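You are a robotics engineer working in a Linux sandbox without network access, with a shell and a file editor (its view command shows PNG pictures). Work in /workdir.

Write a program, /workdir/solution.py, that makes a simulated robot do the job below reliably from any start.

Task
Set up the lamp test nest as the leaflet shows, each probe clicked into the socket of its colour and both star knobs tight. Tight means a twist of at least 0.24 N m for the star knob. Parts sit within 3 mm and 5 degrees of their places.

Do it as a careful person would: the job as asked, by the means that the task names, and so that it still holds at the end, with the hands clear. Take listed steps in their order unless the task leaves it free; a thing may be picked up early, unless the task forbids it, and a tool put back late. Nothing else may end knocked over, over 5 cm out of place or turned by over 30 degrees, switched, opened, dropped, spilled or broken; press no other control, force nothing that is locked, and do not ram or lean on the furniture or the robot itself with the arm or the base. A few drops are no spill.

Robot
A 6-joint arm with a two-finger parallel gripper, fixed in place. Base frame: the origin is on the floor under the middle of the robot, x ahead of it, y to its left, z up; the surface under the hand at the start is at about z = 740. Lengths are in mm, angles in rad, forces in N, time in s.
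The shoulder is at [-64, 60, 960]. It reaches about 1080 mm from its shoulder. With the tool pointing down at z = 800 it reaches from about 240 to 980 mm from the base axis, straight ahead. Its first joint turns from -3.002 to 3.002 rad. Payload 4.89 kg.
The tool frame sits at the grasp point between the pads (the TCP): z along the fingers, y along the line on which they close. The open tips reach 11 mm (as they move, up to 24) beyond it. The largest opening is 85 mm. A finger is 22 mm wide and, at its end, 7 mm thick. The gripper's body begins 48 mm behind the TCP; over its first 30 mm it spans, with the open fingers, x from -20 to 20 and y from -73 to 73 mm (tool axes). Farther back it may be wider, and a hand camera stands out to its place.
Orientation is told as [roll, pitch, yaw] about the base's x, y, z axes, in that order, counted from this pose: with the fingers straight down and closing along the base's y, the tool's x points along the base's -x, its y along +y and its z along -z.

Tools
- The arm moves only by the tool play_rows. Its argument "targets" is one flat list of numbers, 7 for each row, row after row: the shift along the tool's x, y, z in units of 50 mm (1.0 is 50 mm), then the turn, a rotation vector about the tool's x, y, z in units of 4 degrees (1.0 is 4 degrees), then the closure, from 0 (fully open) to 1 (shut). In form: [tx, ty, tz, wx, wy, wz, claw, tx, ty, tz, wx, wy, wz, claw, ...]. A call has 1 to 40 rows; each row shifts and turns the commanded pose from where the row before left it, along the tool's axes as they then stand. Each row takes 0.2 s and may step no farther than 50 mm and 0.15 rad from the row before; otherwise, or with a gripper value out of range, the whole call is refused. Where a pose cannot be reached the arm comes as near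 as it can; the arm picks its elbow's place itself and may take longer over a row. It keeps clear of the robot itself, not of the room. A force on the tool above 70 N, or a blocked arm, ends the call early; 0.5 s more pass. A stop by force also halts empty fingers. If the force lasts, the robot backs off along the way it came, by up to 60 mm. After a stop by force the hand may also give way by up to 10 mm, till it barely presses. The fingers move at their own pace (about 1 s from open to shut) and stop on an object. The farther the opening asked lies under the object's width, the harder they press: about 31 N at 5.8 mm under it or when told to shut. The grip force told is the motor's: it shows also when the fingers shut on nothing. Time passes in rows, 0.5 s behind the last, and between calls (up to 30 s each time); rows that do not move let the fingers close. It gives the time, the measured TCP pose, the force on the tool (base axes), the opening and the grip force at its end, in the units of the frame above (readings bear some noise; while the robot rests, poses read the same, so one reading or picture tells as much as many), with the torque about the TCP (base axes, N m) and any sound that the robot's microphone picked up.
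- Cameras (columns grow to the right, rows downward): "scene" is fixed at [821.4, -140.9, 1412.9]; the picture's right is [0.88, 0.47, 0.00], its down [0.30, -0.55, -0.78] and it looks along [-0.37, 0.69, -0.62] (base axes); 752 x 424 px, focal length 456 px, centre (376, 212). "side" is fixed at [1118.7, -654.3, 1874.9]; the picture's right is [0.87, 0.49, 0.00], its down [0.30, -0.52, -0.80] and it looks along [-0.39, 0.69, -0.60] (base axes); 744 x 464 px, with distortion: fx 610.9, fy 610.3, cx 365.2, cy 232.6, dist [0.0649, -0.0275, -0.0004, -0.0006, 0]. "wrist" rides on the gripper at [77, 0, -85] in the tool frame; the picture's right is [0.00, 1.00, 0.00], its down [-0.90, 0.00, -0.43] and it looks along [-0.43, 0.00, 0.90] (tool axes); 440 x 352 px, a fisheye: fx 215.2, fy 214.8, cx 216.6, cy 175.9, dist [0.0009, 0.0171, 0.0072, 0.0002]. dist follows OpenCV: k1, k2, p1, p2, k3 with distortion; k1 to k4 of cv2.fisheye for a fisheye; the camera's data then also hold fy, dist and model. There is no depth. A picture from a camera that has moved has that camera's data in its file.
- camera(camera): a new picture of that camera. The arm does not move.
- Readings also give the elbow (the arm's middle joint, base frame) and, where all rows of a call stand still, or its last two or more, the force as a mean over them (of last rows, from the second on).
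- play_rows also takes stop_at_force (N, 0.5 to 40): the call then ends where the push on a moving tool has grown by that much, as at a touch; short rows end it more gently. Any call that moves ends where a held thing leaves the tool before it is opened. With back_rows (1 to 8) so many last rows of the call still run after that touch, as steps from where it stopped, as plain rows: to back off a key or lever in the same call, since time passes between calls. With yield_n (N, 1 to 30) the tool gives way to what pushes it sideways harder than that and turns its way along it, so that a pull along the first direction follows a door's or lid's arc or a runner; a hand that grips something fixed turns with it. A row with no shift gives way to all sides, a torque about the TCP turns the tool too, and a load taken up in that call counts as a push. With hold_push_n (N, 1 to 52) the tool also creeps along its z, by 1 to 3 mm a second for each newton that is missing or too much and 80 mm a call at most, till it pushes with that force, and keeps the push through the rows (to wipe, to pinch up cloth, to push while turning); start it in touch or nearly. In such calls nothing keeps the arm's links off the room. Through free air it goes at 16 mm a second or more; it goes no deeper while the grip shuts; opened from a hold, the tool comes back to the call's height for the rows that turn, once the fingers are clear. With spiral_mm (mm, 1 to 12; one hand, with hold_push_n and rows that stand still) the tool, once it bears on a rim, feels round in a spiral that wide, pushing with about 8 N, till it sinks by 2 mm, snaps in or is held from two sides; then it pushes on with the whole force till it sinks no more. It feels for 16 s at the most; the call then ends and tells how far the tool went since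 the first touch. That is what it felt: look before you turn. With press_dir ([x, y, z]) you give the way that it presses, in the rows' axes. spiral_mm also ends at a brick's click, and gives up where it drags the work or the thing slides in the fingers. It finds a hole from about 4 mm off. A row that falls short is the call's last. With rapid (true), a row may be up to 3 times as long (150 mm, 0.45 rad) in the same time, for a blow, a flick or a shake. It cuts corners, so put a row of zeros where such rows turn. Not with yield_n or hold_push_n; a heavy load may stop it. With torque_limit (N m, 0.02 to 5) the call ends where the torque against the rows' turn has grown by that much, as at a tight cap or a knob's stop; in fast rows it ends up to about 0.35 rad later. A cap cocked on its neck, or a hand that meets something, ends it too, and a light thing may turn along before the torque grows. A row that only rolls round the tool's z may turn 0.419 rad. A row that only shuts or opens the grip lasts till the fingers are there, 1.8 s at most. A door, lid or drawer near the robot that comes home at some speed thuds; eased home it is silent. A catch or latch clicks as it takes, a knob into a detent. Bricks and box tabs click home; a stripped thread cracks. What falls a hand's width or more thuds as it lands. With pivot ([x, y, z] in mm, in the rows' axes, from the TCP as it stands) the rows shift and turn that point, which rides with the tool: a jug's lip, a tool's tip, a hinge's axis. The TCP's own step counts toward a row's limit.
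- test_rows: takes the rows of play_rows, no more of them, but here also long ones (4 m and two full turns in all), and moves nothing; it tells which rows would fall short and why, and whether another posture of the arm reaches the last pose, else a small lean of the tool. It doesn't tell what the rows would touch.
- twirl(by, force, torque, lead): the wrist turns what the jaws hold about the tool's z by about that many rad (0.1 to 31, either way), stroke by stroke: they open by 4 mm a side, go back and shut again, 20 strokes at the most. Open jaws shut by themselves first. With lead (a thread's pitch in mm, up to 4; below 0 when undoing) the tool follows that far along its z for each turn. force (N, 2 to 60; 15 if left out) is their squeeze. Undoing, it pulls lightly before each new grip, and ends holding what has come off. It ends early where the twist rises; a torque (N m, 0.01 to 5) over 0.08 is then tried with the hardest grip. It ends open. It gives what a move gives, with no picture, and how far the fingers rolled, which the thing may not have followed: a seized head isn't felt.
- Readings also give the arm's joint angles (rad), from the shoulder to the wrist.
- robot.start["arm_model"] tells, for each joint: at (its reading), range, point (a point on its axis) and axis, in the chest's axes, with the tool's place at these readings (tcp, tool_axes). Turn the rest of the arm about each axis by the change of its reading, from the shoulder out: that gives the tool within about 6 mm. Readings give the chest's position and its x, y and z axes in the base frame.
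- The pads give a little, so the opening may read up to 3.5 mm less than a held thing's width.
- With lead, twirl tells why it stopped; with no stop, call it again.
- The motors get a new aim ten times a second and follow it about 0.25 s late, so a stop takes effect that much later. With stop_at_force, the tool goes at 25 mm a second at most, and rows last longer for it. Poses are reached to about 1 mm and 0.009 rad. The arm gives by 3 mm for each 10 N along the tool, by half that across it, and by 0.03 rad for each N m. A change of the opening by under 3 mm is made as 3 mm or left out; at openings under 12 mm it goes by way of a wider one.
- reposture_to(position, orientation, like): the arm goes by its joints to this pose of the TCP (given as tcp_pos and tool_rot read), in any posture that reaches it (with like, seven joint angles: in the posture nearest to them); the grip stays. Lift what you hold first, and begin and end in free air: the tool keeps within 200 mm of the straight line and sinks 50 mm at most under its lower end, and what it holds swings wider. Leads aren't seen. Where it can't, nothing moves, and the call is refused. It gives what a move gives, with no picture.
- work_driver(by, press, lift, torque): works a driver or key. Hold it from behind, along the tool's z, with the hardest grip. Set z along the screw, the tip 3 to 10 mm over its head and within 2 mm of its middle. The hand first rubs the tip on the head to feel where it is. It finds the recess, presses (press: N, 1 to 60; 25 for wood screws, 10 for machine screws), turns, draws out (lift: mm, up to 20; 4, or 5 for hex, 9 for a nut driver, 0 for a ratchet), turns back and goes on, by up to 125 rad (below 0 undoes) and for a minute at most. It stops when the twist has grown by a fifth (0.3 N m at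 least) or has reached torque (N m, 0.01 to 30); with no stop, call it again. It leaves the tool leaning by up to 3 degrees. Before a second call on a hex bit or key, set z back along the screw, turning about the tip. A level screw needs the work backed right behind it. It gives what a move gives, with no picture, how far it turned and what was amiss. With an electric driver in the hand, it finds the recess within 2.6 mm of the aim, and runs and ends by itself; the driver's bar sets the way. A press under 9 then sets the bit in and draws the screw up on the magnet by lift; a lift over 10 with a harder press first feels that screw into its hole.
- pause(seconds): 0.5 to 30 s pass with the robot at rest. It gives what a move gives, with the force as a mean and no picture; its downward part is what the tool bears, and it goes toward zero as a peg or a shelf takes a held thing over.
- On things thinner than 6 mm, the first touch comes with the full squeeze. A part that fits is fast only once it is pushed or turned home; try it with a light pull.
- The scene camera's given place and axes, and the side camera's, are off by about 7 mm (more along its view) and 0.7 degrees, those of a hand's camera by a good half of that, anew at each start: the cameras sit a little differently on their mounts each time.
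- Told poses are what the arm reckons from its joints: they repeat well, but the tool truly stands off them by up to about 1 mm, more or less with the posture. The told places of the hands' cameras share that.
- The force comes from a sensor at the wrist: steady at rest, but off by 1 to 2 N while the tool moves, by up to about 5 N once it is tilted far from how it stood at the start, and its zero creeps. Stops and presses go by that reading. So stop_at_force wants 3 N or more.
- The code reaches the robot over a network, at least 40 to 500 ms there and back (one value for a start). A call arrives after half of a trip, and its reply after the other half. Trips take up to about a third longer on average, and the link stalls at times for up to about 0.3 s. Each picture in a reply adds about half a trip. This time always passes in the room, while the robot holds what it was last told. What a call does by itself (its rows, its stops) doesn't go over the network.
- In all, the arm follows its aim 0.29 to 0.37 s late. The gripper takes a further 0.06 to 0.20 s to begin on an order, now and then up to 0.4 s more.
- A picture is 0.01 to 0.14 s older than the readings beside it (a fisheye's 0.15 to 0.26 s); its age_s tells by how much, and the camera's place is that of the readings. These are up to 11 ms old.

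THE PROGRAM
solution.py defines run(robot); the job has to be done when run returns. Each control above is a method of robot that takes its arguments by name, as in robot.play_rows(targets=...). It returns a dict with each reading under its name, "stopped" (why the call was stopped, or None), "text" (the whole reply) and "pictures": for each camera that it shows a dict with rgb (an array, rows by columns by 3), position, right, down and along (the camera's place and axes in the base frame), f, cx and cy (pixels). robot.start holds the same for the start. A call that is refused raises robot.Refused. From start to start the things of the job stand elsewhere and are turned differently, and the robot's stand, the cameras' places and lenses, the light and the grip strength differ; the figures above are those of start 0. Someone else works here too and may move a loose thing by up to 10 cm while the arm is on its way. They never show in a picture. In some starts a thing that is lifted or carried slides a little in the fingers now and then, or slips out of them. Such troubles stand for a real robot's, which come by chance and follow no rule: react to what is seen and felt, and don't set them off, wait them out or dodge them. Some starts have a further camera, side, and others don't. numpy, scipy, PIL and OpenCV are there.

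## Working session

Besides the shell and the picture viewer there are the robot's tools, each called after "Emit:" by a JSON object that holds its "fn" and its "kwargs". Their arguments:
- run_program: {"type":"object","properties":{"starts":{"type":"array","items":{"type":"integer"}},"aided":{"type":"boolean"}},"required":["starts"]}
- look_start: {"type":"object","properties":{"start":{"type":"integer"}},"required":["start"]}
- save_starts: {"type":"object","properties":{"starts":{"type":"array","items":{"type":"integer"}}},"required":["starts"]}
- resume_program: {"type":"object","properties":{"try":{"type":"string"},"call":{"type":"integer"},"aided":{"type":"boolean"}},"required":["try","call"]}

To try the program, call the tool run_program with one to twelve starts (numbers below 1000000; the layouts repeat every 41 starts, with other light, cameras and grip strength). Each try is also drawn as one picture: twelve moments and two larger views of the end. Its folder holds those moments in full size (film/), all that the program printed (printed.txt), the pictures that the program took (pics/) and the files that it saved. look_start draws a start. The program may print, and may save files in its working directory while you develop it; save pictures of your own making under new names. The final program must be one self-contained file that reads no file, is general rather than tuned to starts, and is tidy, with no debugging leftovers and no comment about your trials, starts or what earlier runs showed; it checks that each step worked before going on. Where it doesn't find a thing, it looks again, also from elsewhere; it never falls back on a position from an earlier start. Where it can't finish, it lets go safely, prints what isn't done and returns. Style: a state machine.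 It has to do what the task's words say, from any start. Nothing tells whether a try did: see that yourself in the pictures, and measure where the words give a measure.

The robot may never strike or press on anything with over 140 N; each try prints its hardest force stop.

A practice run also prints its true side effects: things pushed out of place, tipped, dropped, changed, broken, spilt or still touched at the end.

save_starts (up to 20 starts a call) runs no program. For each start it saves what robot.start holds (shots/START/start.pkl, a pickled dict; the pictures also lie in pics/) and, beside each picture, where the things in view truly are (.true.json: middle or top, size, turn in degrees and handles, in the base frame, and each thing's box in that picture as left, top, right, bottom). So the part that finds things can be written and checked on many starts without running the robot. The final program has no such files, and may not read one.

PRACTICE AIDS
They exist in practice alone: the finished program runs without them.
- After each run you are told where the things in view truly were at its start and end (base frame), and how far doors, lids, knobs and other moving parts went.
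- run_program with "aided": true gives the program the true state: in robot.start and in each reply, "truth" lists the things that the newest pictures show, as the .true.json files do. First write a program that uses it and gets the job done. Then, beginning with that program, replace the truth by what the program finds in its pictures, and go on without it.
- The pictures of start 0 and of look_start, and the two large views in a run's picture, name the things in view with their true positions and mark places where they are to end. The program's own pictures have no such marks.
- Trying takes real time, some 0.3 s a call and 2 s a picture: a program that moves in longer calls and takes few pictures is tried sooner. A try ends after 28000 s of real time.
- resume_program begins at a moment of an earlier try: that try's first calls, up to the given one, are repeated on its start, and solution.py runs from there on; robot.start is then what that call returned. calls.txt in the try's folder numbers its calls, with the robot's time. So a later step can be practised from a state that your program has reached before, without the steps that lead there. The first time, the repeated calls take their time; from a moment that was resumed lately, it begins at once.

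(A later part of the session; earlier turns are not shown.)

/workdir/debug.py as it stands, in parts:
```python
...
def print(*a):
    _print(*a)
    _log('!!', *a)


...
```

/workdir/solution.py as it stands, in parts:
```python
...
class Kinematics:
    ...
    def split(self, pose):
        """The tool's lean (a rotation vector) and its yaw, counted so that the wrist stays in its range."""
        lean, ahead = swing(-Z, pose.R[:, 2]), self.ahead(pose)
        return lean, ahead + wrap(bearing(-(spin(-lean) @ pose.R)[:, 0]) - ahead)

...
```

Emit:
{"fn": "run_program", "kwargs": {"starts": [3000,3003,3007,3010,3013,3017,3020,3024,3027,3031,3034,3038]}}

```text
start 3000: the program ran to its end; ended at 1127 s after 375 calls; force stops 0; side effects: none; picture: runs/038_start3000/film.png
truly, at the start (base frame, mm): rest post middle [606.0, 738.0, 759.0], turned 128.0 degrees; nest jaw middle [870.0, 278.0, 765.0], turned 36.0 degrees; rest post middle [281.0, 615.0, 750.0], turned -19.0 degrees; nest jaw middle [1006.0, 257.0, 765.0], turned 131.0 degrees; blue test probe middle [558.0, 771.0, 747.0], turned 55.0 degrees; yellow test probe middle [542.0, 811.0, 747.0], turned -63.0 degrees; green test probe middle [484.0, 508.0, 747.0], turned 59.0 degrees; star knob middle [816.0, 479.0, 751.0], turned -79.0 degrees; star knob middle [624.0, 362.0, 751.0], turned 74.0 degrees
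truly, at the end (base frame, mm): rest post middle [583.0, 515.0, 776.0], turned -23.0 degrees; nest jaw middle [552.0, 580.0, 781.0], turned -45.0 degrees; rest post middle [656.0, 441.0, 776.0], turned -161.0 degrees; nest jaw middle [721.0, 410.0, 781.0], turned 134.0 degrees; blue test probe middle [632.0, 539.0, 778.0], turned -137.0 degrees; yellow test probe middle [656.0, 515.0, 778.0], turned -155.0 degrees; green test probe middle [680.0, 491.0, 778.0], turned -103.0 degrees; star knob middle [735.0, 396.0, 779.0], turned -71.0 degrees; star knob middle [537.0, 594.0, 779.0], turned 111.0 degrees; probe rack middle [477.0, 682.0, 752.0], turned -45.0 degrees; leaflet middle [903.0, 613.0, 873.0], turned -40.0 degrees; post rack middle [327.0, 674.0, 752.0], turned -36.0 degrees
The green probe has not found its seat.
The green probe has not found its seat.
Setback in bring: the green probe won't go in
Setback in bring: the arm was stopped on its way: stopped in row 5: the held thing left the tool; the commanded pose is now the measured one
The nest is set up.

start 3003: the program ran to its end; ended at 1064 s after 327 calls; force stops 2, the hardest at 70 N; side effects: none; picture: runs/038_start3003/film.png
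truly, at the start (base frame, mm): rest post middle [418.0, 537.0, 759.0], turned 149.0 degrees; nest jaw middle [724.0, 346.0, 765.0], turned 171.0 degrees; rest post middle [542.0, 762.0, 759.0], turned 89.0 degrees; nest jaw middle [886.0, 412.0, 765.0], turned 100.0 degrees; blue test probe middle [497.0, 693.0, 758.0], turned 155.0 degrees; yellow test probe middle [337.0, 672.0, 747.0], turned 73.0 degrees; green test probe middle [453.0, 792.0, 747.0], turned -113.0 degrees; star knob middle [828.0, 517.0, 751.0], turned 75.0 degrees; star knob middle [686.0, 208.0, 751.0], turned -150.0 degrees
truly, at the end (base frame, mm): rest post middle [548.0, 550.0, 776.0], turned -166.0 degrees; nest jaw middle [516.0, 615.0, 781.0], turned -45.0 degrees; rest post middle [621.0, 477.0, 776.0], turned -61.0 degrees; nest jaw middle [686.0, 445.0, 781.0], turned 136.0 degrees; blue test probe middle [597.0, 574.0, 778.0], turned -137.0 degrees; yellow test probe middle [621.0, 550.0, 778.0], turned -149.0 degrees; green test probe middle [645.0, 526.0, 778.0], turned -129.0 degrees; star knob middle [502.0, 629.0, 779.0], turned 141.0 degrees; star knob middle [700.0, 431.0, 779.0], turned -130.0 degrees; probe rack middle [456.0, 687.0, 752.0], turned -58.0 degrees; leaflet middle [819.0, 750.0, 873.0], turned -49.0 degrees; post rack middle [378.0, 781.0, 752.0], turned -45.0 degrees
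The nest is set up.

start 3007: the program ran to its end; ended at 995 s after 297 calls; force stops 0; side effects: none; picture: runs/038_start3007/film.png
truly, at the start (base frame, mm): rest post middle [547.0, 704.0, 759.0], turned -98.0 degrees; nest jaw middle [739.0, 453.0, 765.0], turned -156.0 degrees; rest post middle [612.0, 673.0, 759.0], turned -142.0 degrees; nest jaw middle [622.0, 279.0, 765.0], turned -117.0 degrees; blue test probe middle [463.0, 465.0, 747.0], turned 19.0 degrees; yellow test probe middle [503.0, 395.0, 747.0], turned -4.0 degrees; green test probe middle [423.0, 803.0, 747.0], turned 2.0 degrees; star knob middle [592.0, 350.0, 751.0], turned 122.0 degrees; star knob middle [881.0, 285.0, 751.0], turned -74.0 degrees; probe rack middle [371.0, 718.0, 752.0], turned -45.0 degrees
truly, at the end (base frame, mm): rest post middle [477.0, 550.0, 776.0], turned -53.0 degrees; nest jaw middle [445.0, 615.0, 781.0], turned -44.0 degrees; rest post middle [550.0, 477.0, 776.0], turned -112.0 degrees; nest jaw middle [615.0, 446.0, 781.0], turned 135.0 degrees; blue test probe middle [526.0, 574.0, 778.0], turned -134.0 degrees; yellow test probe middle [550.0, 550.0, 778.0], turned -152.0 degrees; green test probe middle [574.0, 526.0, 778.0], turned -160.0 degrees; star knob middle [431.0, 629.0, 779.0], turned 137.0 degrees; star knob middle [629.0, 431.0, 779.0], turned -53.0 degrees; probe rack middle [371.0, 718.0, 752.0], turned -45.0 degrees; leaflet middle [716.0, 777.0, 873.0], turned -49.0 degrees; post rack middle [308.0, 781.0, 752.0], turned -45.0 degrees
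Setback in pick: the star knob is no longer where it was
The star knob is not where it was.
The nest is set up.

start 3010: the program ran to its end; ended at 999 s after 311 calls; force stops 0; side effects: none; picture: runs/038_start3010/film.png
truly, at the start (base frame, mm): rest post middle [264.0, 562.0, 759.0], turned 13.0 degrees; nest jaw middle [688.0, 450.0, 765.0], turned 92.0 degrees; rest post middle [307.0, 657.0, 759.0], turned -120.0 degrees; nest jaw middle [559.0, 165.0, 765.0], turned 143.0 degrees; blue test probe middle [411.0, 705.0, 747.0], turned -116.0 degrees; yellow test probe middle [348.0, 806.0, 747.0], turned 170.0 degrees; green test probe middle [267.0, 622.0, 747.0], turned 9.0 degrees; star knob middle [407.0, 435.0, 751.0], turned -123.0 degrees; star knob middle [813.0, 281.0, 751.0], turned -70.0 degrees; probe rack middle [300.0, 718.0, 752.0], turned -45.0 degrees
truly, at the end (base frame, mm): rest post middle [406.0, 550.0, 776.0], turned 57.0 degrees; nest jaw middle [375.0, 615.0, 781.0], turned -45.0 degrees; rest post middle [479.0, 477.0, 776.0], turned -137.0 degrees; nest jaw middle [545.0, 446.0, 781.0], turned 135.0 degrees; blue test probe middle [455.0, 574.0, 778.0], turned -140.0 degrees; yellow test probe middle [479.0, 550.0, 778.0], turned -145.0 degrees; green test probe middle [503.0, 526.0, 778.0], turned 59.0 degrees; star knob middle [360.0, 629.0, 779.0], turned -74.0 degrees; star knob middle [558.0, 432.0, 779.0], turned -48.0 degrees; probe rack middle [300.0, 718.0, 752.0], turned -45.0 degrees; leaflet middle [670.0, 721.0, 873.0], turned -46.0 degrees; post rack middle [237.0, 781.0, 752.0], turned -45.0 degrees
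The nest is set up.

start 3013: the program ran to its end; ended at 971 s after 317 calls; force stops 0; side effects: none; picture: runs/038_start3013/film.png
truly, at the start (base frame, mm): rest post middle [345.0, 855.0, 759.0], turned 55.0 degrees; nest jaw middle [848.0, 425.0, 765.0], turned -18.0 degrees; rest post middle [491.0, 749.0, 759.0], turned 36.0 degrees; nest jaw middle [709.0, 327.0, 765.0], turned 45.0 degrees; blue test probe middle [268.0, 679.0, 747.0], turned 158.0 degrees; yellow test probe middle [659.0, 540.0, 747.0], turned 80.0 degrees; green test probe middle [300.0, 803.0, 747.0], turned -64.0 degrees; star knob middle [902.0, 309.0, 751.0], turned -68.0 degrees; star knob middle [742.0, 509.0, 751.0], turned 40.0 degrees
truly, at the end (base frame, mm): rest post middle [585.0, 442.0, 776.0], turned -95.0 degrees; nest jaw middle [651.0, 410.0, 781.0], turned 135.0 degrees; rest post middle [512.0, 515.0, 776.0], turned 65.0 degrees; nest jaw middle [480.0, 580.0, 781.0], turned -45.0 degrees; blue test probe middle [561.0, 539.0, 778.0], turned -149.0 degrees; yellow test probe middle [585.0, 515.0, 778.0], turned -161.0 degrees; green test probe middle [609.0, 491.0, 778.0], turned -145.0 degrees; star knob middle [665.0, 396.0, 779.0], turned -47.0 degrees; star knob middle [466.0, 594.0, 779.0], turned 78.0 degrees; probe rack middle [406.0, 683.0, 752.0], turned -45.0 degrees; leaflet middle [714.0, 759.0, 873.0], turned -50.0 degrees; post rack middle [343.0, 746.0, 752.0], turned -45.0 degrees
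The nest is set up.

start 3017: the program ran to its end; ended at 1126 s after 368 calls; force stops 1, the hardest at 70 N; side effects: none; picture: runs/038_start3017/film.png
truly, at the start (base frame, mm): rest post middle [495.0, 620.0, 759.0], turned -9.0 degrees; nest jaw middle [753.0, 35.0, 765.0], turned 87.0 degrees; rest post middle [593.0, 453.0, 750.0], turned -29.0 degrees; nest jaw middle [812.0, 215.0, 765.0], turned -28.0 degrees; blue test probe middle [416.0, 691.0, 747.0], turned 75.0 degrees; yellow test probe middle [327.0, 654.0, 747.0], turned -50.0 degrees; green test probe middle [456.0, 506.0, 747.0], turned 164.0 degrees; star knob middle [712.0, 233.0, 751.0], turned 107.0 degrees; star knob middle [643.0, 92.0, 751.0], turned 47.0 degrees; probe rack middle [406.0, 541.0, 752.0], turned -45.0 degrees; post rack middle [343.0, 605.0, 752.0], turned -45.0 degrees
truly, at the end (base frame, mm): rest post middle [512.0, 374.0, 776.0], turned 21.0 degrees; nest jaw middle [650.0, 269.0, 781.0], turned 135.0 degrees; rest post middle [585.0, 300.0, 776.0], turned 12.0 degrees; nest jaw middle [481.0, 439.0, 781.0], turned -45.0 degrees; blue test probe middle [561.0, 398.0, 778.0], turned -140.0 degrees; yellow test probe middle [585.0, 373.0, 778.0], turned -157.0 degrees; green test probe middle [609.0, 350.0, 778.0], turned 95.0 degrees; star knob middle [467.0, 453.0, 779.0], turned -9.0 degrees; star knob middle [665.0, 255.0, 779.0], turned 52.0 degrees; probe rack middle [406.0, 541.0, 752.0], turned -45.0 degrees; leaflet middle [771.0, 572.0, 873.0], turned -45.0 degrees; post rack middle [343.0, 605.0, 752.0], turned -45.0 degrees
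Setback in bring: the arm was stopped on its way: stopped in row 12: the held thing left the tool; the commanded pose is now the measured one
Setback in lay_aside: the arm was stopped on its way: stopped in row 19: the held thing left the tool; the commanded pose is now the measured one
Setback in bring: the arm was stopped on its way: stopped in row 7: the held thing left the tool; the commanded pose is now the measured one
The nest is set up.

start 3020: the program ran to its end; ended at 1072 s after 360 calls; force stops 0; side effects: none; picture: runs/038_start3020/film.png
truly, at the start (base frame, mm): rest post middle [595.0, 740.0, 750.0], turned 133.0 degrees; nest jaw middle [603.0, 444.0, 765.0], turned 121.0 degrees; rest post middle [506.0, 565.0, 759.0], turned -89.0 degrees; nest jaw middle [749.0, 283.0, 765.0], turned 123.0 degrees; blue test probe middle [305.0, 796.0, 747.0], turned 174.0 degrees; yellow test probe middle [540.0, 826.0, 747.0], turned 58.0 degrees; green test probe middle [455.0, 743.0, 750.0], turned 153.0 degrees; star knob middle [766.0, 574.0, 751.0], turned 150.0 degrees; star knob middle [800.0, 402.0, 751.0], turned -106.0 degrees; probe rack middle [457.0, 710.0, 752.0], turned -60.0 degrees
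truly, at the end (base frame, mm): rest post middle [656.0, 512.0, 776.0], turned 17.0 degrees; nest jaw middle [552.0, 651.0, 781.0], turned -45.0 degrees; rest post middle [583.0, 585.0, 776.0], turned -44.0 degrees; nest jaw middle [722.0, 481.0, 781.0], turned 135.0 degrees; blue test probe middle [632.0, 610.0, 778.0], turned -143.0 degrees; yellow test probe middle [656.0, 585.0, 778.0], turned -124.0 degrees; green test probe middle [680.0, 561.0, 778.0], turned -130.0 degrees; star knob middle [537.0, 665.0, 779.0], turned -134.0 degrees; star knob middle [735.0, 467.0, 779.0], turned -83.0 degrees; probe rack middle [457.0, 710.0, 752.0], turned -60.0 degrees; leaflet middle [818.0, 814.0, 873.0], turned -48.0 degrees; post rack middle [414.0, 817.0, 752.0], turned -45.0 degrees
Setback in lay_aside: the arm was stopped on its way: stopped in row 5: the held thing left the tool; the commanded pose is now the measured one
Setback in bring: the arm was stopped on its way: stopped in row 4: the held thing left the tool; the commanded pose is now the measured one
The nest is set up.

start 3024: the program ran to its end; ended at 1056 s after 309 calls; force stops 0; side effects: none; picture: runs/038_start3024/film.png
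truly, at the start (base frame, mm): rest post middle [309.0, 551.0, 759.0], turned 109.0 degrees; nest jaw middle [778.0, 168.0, 765.0], turned 42.0 degrees; rest post middle [437.0, 429.0, 759.0], turned -80.0 degrees; nest jaw middle [972.0, 384.0, 765.0], turned -161.0 degrees; blue test probe middle [639.0, 528.0, 747.0], turned -83.0 degrees; yellow test probe middle [471.0, 601.0, 747.0], turned 170.0 degrees; green test probe middle [525.0, 344.0, 747.0], turned -150.0 degrees; star knob middle [716.0, 234.0, 751.0], turned -107.0 degrees; star knob middle [580.0, 254.0, 751.0], turned 106.0 degrees; post rack middle [343.0, 675.0, 752.0], turned -45.0 degrees
truly, at the end (base frame, mm): rest post middle [586.0, 370.0, 776.0], turned 139.0 degrees; nest jaw middle [480.0, 509.0, 781.0], turned -45.0 degrees; rest post middle [512.0, 444.0, 776.0], turned -66.0 degrees; nest jaw middle [650.0, 339.0, 781.0], turned 136.0 degrees; blue test probe middle [561.0, 468.0, 778.0], turned -160.0 degrees; yellow test probe middle [585.0, 444.0, 778.0], turned -165.0 degrees; green test probe middle [610.0, 420.0, 778.0], turned -153.0 degrees; star knob middle [665.0, 325.0, 779.0], turned -100.0 degrees; star knob middle [467.0, 523.0, 779.0], turned 143.0 degrees; probe rack middle [407.0, 612.0, 752.0], turned -45.0 degrees; leaflet middle [793.0, 620.0, 873.0], turned -37.0 degrees; post rack middle [343.0, 675.0, 752.0], turned -45.0 degrees
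The nest is set up.

start 3027: the program ran to its end; ended at 941 s after 312 calls; force stops 0; side effects: none; picture: runs/038_start3027/film.png
truly, at the start (base frame, mm): rest post middle [271.0, 705.0, 759.0], turned 158.0 degrees; nest jaw middle [505.0, 258.0, 765.0], turned 145.0 degrees; rest post middle [259.0, 658.0, 759.0], turned 62.0 degrees; nest jaw middle [732.0, 435.0, 765.0], turned -109.0 degrees; blue test probe middle [292.0, 590.0, 747.0], turned -146.0 degrees; yellow test probe middle [467.0, 593.0, 751.0], turned 139.0 degrees; green test probe middle [464.0, 717.0, 747.0], turned -167.0 degrees; star knob middle [776.0, 254.0, 751.0], turned 122.0 degrees; star knob middle [796.0, 82.0, 751.0], turned 56.0 degrees
truly, at the end (base frame, mm): rest post middle [586.0, 370.0, 776.0], turned -171.0 degrees; nest jaw middle [481.0, 509.0, 781.0], turned -45.0 degrees; rest post middle [512.0, 444.0, 776.0], turned 92.0 degrees; nest jaw middle [651.0, 340.0, 781.0], turned 135.0 degrees; blue test probe middle [561.0, 468.0, 778.0], turned -149.0 degrees; yellow test probe middle [585.0, 444.0, 778.0], turned -159.0 degrees; green test probe middle [610.0, 420.0, 778.0], turned -129.0 degrees; star knob middle [467.0, 523.0, 779.0], turned 159.0 degrees; star knob middle [665.0, 325.0, 779.0], turned 72.0 degrees; probe rack middle [407.0, 612.0, 752.0], turned -45.0 degrees; leaflet middle [699.0, 725.0, 873.0], turned -39.0 degrees; post rack middle [343.0, 675.0, 752.0], turned -45.0 degrees
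The nest is set up.

start 3031: the program ran to its end; ended at 936 s after 305 calls; force stops 0; side effects: none; picture: runs/038_start3031/film.png
truly, at the start (base frame, mm): rest post middle [168.0, 721.0, 759.0], turned -53.0 degrees; nest jaw middle [291.0, 395.0, 765.0], turned 114.0 degrees; rest post middle [234.0, 721.0, 759.0], turned -35.0 degrees; nest jaw middle [452.0, 318.0, 765.0], turned -42.0 degrees; blue test probe middle [320.0, 799.0, 747.0], turned 164.0 degrees; yellow test probe middle [361.0, 750.0, 747.0], turned 42.0 degrees; green test probe middle [381.0, 640.0, 753.0], turned 28.0 degrees; star knob middle [581.0, 330.0, 751.0], turned 168.0 degrees; star knob middle [530.0, 520.0, 751.0], turned 133.0 degrees; probe rack middle [265.0, 682.0, 752.0], turned -45.0 degrees; post rack middle [188.0, 784.0, 752.0], turned -35.0 degrees
truly, at the end (base frame, mm): rest post middle [444.0, 441.0, 776.0], turned 156.0 degrees; nest jaw middle [340.0, 580.0, 781.0], turned -45.0 degrees; rest post middle [371.0, 515.0, 776.0], turned 11.0 degrees; nest jaw middle [509.0, 410.0, 781.0], turned 135.0 degrees; blue test probe middle [420.0, 539.0, 778.0], turned -117.0 degrees; yellow test probe middle [444.0, 515.0, 778.0], turned -136.0 degrees; green test probe middle [468.0, 491.0, 778.0], turned -130.0 degrees; star knob middle [523.0, 396.0, 779.0], turned -172.0 degrees; star knob middle [325.0, 594.0, 779.0], turned -176.0 degrees; probe rack middle [265.0, 682.0, 752.0], turned -45.0 degrees; leaflet middle [694.0, 665.0, 873.0], turned -48.0 degrees; post rack middle [188.0, 784.0, 752.0], turned -35.0 degrees
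Setback in pick: the rest post is no longer where it was
The rest post is not where it was.
The nest is set up.

start 3034: the program ran to its end; ended at 1028 s after 311 calls; force stops 0; side effects: none; picture: runs/038_start3034/film.png
truly, at the start (base frame, mm): rest post middle [526.0, 678.0, 759.0], turned -70.0 degrees; nest jaw middle [734.0, 274.0, 765.0], turned -139.0 degrees; rest post middle [477.0, 731.0, 759.0], turned 6.0 degrees; nest jaw middle [673.0, 572.0, 765.0], turned 136.0 degrees; blue test probe middle [232.0, 847.0, 747.0], turned 19.0 degrees; yellow test probe middle [255.0, 914.0, 747.0], turned -133.0 degrees; green test probe middle [581.0, 621.0, 747.0], turned 125.0 degrees; star knob middle [397.0, 347.0, 751.0], turned 18.0 degrees; star knob middle [762.0, 438.0, 751.0], turned 2.0 degrees; probe rack middle [336.0, 753.0, 752.0], turned -45.0 degrees; post rack middle [272.0, 817.0, 752.0], turned -45.0 degrees
truly, at the end (base frame, mm): rest post middle [441.0, 586.0, 776.0], turned -25.0 degrees; nest jaw middle [579.0, 481.0, 781.0], turned 135.0 degrees; rest post middle [515.0, 512.0, 776.0], turned 37.0 degrees; nest jaw middle [410.0, 651.0, 781.0], turned -45.0 degrees; blue test probe middle [490.0, 610.0, 778.0], turned -133.0 degrees; yellow test probe middle [515.0, 586.0, 778.0], turned -122.0 degrees; green test probe middle [539.0, 562.0, 778.0], turned -129.0 degrees; star knob middle [396.0, 665.0, 779.0], turned 70.0 degrees; star knob middle [594.0, 467.0, 779.0], turned 26.0 degrees; probe rack middle [336.0, 753.0, 752.0], turned -45.0 degrees; leaflet middle [711.0, 757.0, 873.0], turned -41.0 degrees; post rack middle [272.0, 817.0, 752.0], turned -45.0 degrees
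The nest is set up.

start 3038: the program ran to its end; ended at 1273 s after 456 calls; force stops 0; side effects: none; picture: runs/038_start3038/film.png
truly, at the start (base frame, mm): rest post middle [230.0, 723.0, 759.0], turned -148.0 degrees; nest jaw middle [421.0, 225.0, 765.0], turned 64.0 degrees; rest post middle [194.0, 634.0, 759.0], turned 63.0 degrees; nest jaw middle [552.0, 169.0, 765.0], turned -72.0 degrees; blue test probe middle [596.0, 518.0, 747.0], turned -95.0 degrees; yellow test probe middle [245.0, 781.0, 747.0], turned 28.0 degrees; green test probe middle [276.0, 471.0, 747.0], turned -94.0 degrees; star knob middle [834.0, 274.0, 751.0], turned -62.0 degrees; star knob middle [624.0, 458.0, 751.0], turned 125.0 degrees
truly, at the end (base frame, mm): rest post middle [515.0, 371.0, 776.0], turned -117.0 degrees; nest jaw middle [410.0, 510.0, 781.0], turned -45.0 degrees; rest post middle [441.0, 444.0, 776.0], turned 93.0 degrees; nest jaw middle [580.0, 339.0, 781.0], turned 135.0 degrees; blue test probe middle [491.0, 468.0, 778.0], turned 89.0 degrees; yellow test probe middle [515.0, 444.0, 778.0], turned 139.0 degrees; green test probe middle [539.0, 420.0, 778.0], turned -160.0 degrees; star knob middle [594.0, 325.0, 779.0], turned -54.0 degrees; star knob middle [396.0, 523.0, 779.0], turned 162.0 degrees; probe rack middle [336.0, 612.0, 752.0], turned -45.0 degrees; leaflet middle [674.0, 696.0, 873.0], turned -43.0 degrees; post rack middle [272.0, 675.0, 752.0], turned -45.0 degrees
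Setback in bring: the arm was stopped on its way: stopped in row 4: the held thing left the tool; the commanded pose is now the measured one
Setback in pick: the fingers closed to 0.0 mm, not on the yellow probe
Setback in bring: the arm was stopped on its way: stopped in row 16: the held thing left the tool; the commanded pose is now the measured one
Setback in bring: the arm was stopped on its way: stopped in row 24: the held thing left the tool; the commanded pose is now the measured one
The nest is set up.
```

```bash
cd /workdir && python3 - <<'E'
import numpy as np
# posts, jaws (x, y, z, yaw), probes blue/yellow/green, knobs: the true end places reported for run 038
D={
3000:([(583,515,776),(656,441,776)],[(552,580,781,-45),(721,410,781,134)],[(632,539,778),(656,515,778),(680,491,778)],[(735,396,779),(537,594,779)]),
3003:([(548,550,776),(621,477,776)],[(516,615,781,-45),(686,445,781,136)],[(597,574,778),(621,550,778),(645,526,778)],[(502,629,779),(700,431,779)]),
3007:([(477,550,776),(550,477,776)],[(445,615,781,-44),(615,446,781,135)],[(526,574,778),(550,550,778),(574,526,778)],[(431,629,779),(629,431,779)]),
3010:([(406,550,776),(479,477,776)],[(375,615,781,-45),(545,446,781,135)],[(455,574,778),(479,550,778),(503,526,778)],[(360,629,779),(558,432,779)]),
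3013:([(585,442,776),(512,515,776)],[(651,410,781,135),(480,580,781,-45)],[(561,539,778),(585,515,778),(609,491,778)],[(665,396,779),(466,594,779)]),
3017:([(512,374,776),(585,300,776)],[(650,269,781,135),(481,439,781,-45)],[(561,398,778),(585,373,778),(609,350,778)],[(467,453,779),(665,255,779)]),
3020:([(656,512,776),(583,585,776)],[(552,651,781,-45),(722,481,781,135)],[(632,610,778),(656,585,778),(680,561,778)],[(537,665,779),(735,467,779)]),
3024:([(586,370,776),(512,444,776)],[(480,509,781,-45),(650,339,781,136)],[(561,468,778),(585,444,778),(610,420,778)],[(665,325,779),(467,523,779)]),
3027:([(586,370,776),(512,444,776)],[(481,509,781,-45),(651,340,781,135)],[(561,468,778),(585,444,778),(610,420,778)],[(467,523,779),(665,325,779)]),
3031:([(444,441,776),(371,515,776)],[(340,580,781,-45),(509,410,781,135)],[(420,539,778),(444,515,778),(468,491,778)],[(523,396,779),(325,594,779)]),
3034:([(441,586,776),(515,512,776)],[(579,481,781,135),(410,651,781,-45)],[(490,610,778),(515,586,778),(539,562,778)],[(396,665,779),(594,467,779)]),
3038:([(515,371,776),(441,444,776)],[(410,510,781,-45),(580,339,781,135)],[(491,468,778),(515,444,778),(539,420,778)],[(594,325,779),(396,523,779)])}
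for s,(po,ja,pr,kn) in D.items():
    po,ja,kn=sorted(po),sorted(ja),sorted(kn)
    c=np.mean(kn,0)[:2]; u=np.subtract(kn[1],kn[0])[:2]; u=u/np.linalg.norm(u); v=np.array([-u[1],u[0]])
    want=[(-52,-24,776),(52,-24,776),(-120,0,781),(120,0,781),(-34,28,778),(0,28,778),(34,28,778),(-140,0,779.5),(140,0,779.5)]
    e=[np.linalg.norm(np.array([(p[:2]-c)@u,(p[:2]-c)@v,p[2]])-w) for p,w in zip(map(np.array,po+ja+pr+kn),want)]
    yaw=np.degrees(np.arctan2(u[1],u[0]))
    print(s,'worst mm %.1f'%max(e),'jaw deg %.1f'%max(abs(ja[0][3]-yaw),abs(ja[1][3]-180-yaw)))
for s in (3003,3017):
    L=[l.split() for l in open(f'runs/038_start{s}/calls.txt')]; t=[float(l[1]) for l in L]
    out=' '.join('c' if l[3]=='camera' else f'{l[0]}:{t[i]-t[i-1]:.1f}' for i,l in enumerate(L) if i)
    print(s,[x.strip() for x in out.split('c') if x.count(':')>14][:3])
E
md5sum solution.py runs/038_start3038/solution.py
```

```text
3000 worst mm 0.9 jaw deg 1.0
3003 worst mm 0.8 jaw deg 1.0
3007 worst mm 0.9 jaw deg 1.0
3010 worst mm 1.1 jaw deg 0.1
3013 worst mm 0.8 jaw deg 0.1
3017 worst mm 1.1 jaw deg 0.0
3020 worst mm 1.2 jaw deg 0.0
3024 worst mm 1.2 jaw deg 1.0
3027 worst mm 0.9 jaw deg 0.0
3031 worst mm 0.9 jaw deg 0.0
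3034 worst mm 0.9 jaw deg 0.0
3038 worst mm 1.2 jaw deg 0.0
3003 ['43:2.0 44:1.5 45:1.5 46:1.8 47:1.7 48:1.5 49:3.5 50:3.0 51:1.8 52:1.9 53:1.5 54:1.8 55:1.5 56:1.2 57:1.9 58:1.5 59:3.9', '92:2.1 93:1.5 94:1.4 95:1.9 96:1.7 97:1.4 98:3.3 99:2.7 100:1.8 101:1.9 102:1.9 103:1.6 104:1.4 105:1.9 106:1.5 107:1.7 108:1.8 109:1.5 110:3.1', '143:2.0 144:1.5 145:1.4 146:1.9 147:1.7 148:1.4 149:3.3 150:2.8 151:1.9 152:1.8 153:2.0 154:1.2 155:1.5 156:1.9 157:1.4 158:1.7 159:1.9 160:1.4 161:2.1']
3017 ['44:2.0 45:1.5 46:1.6 47:1.9 48:1.7 49:1.4 50:3.8 51:2.6 52:1.9 53:1.8 54:1.9 55:1.9 56:1.3 57:1.5 58:1.8 59:1.5 60:1.7 61:1.8 62:1.5 63:3.7', '80:2.0 81:1.5 82:1.9 83:1.8 84:1.7 85:1.5 86:3.7 87:3.1 88:1.8 89:1.5 90:1.8 91:1.5 92:1.7 93:1.8 94:1.5 95:2.5', '162:2.1 163:1.4 164:1.9 165:1.9 166:1.6 167:1.7 168:3.2 169:2.8 170:1.9 171:1.8 172:1.9 173:1.5 174:1.8 175:1.5 176:1.8 177:1.9 178:1.5 179:1.8']
0b6878aaf0d5679b6cd2446ba5eababc  solution.py
0b6878aaf0d5679b6cd2446ba5eababc  runs/038_start3038/solution.py
```

View /workdir/runs/038_start3038/film.png

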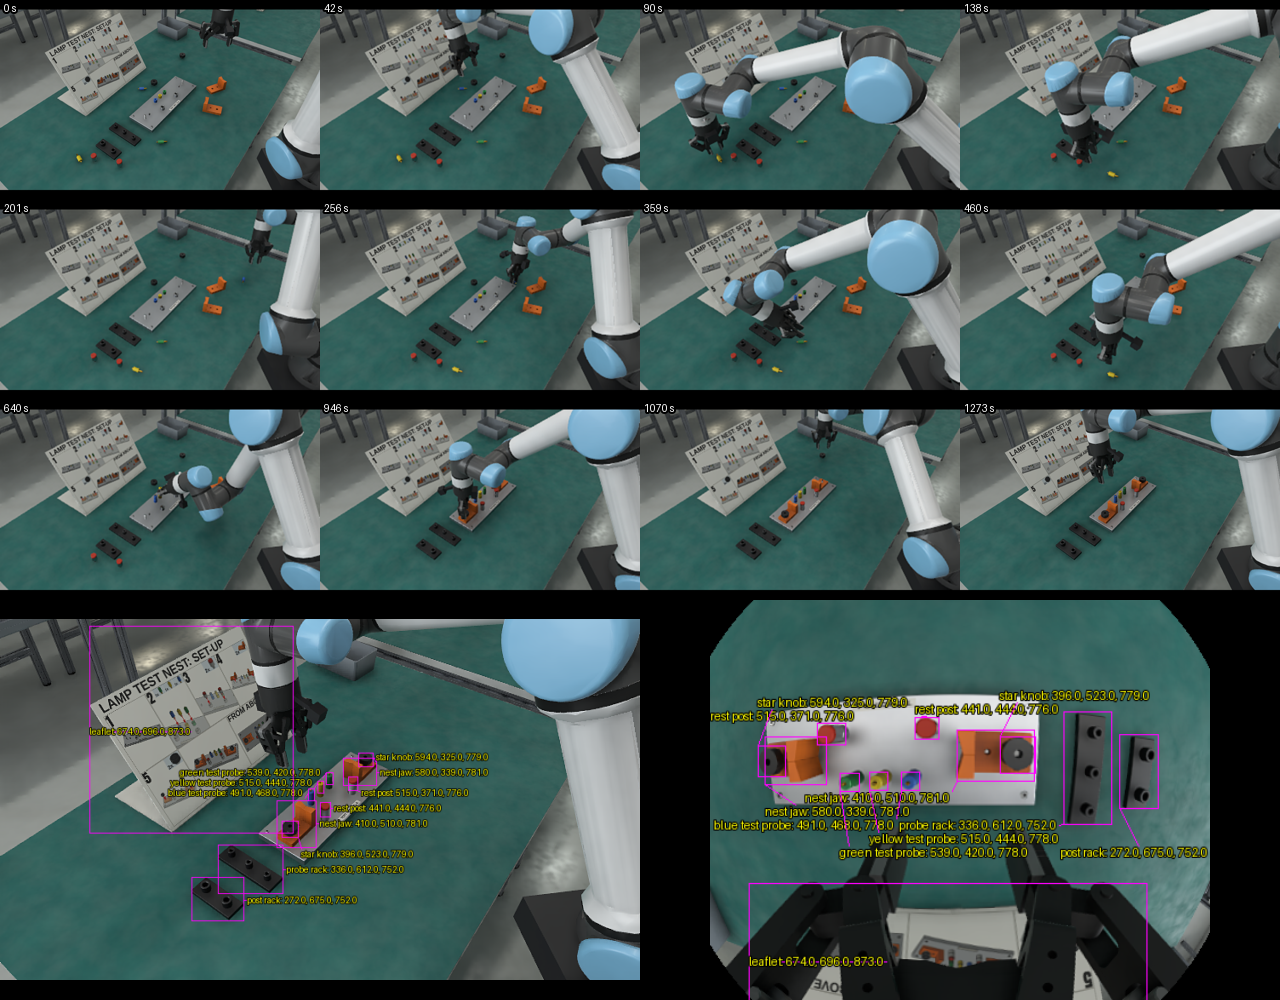

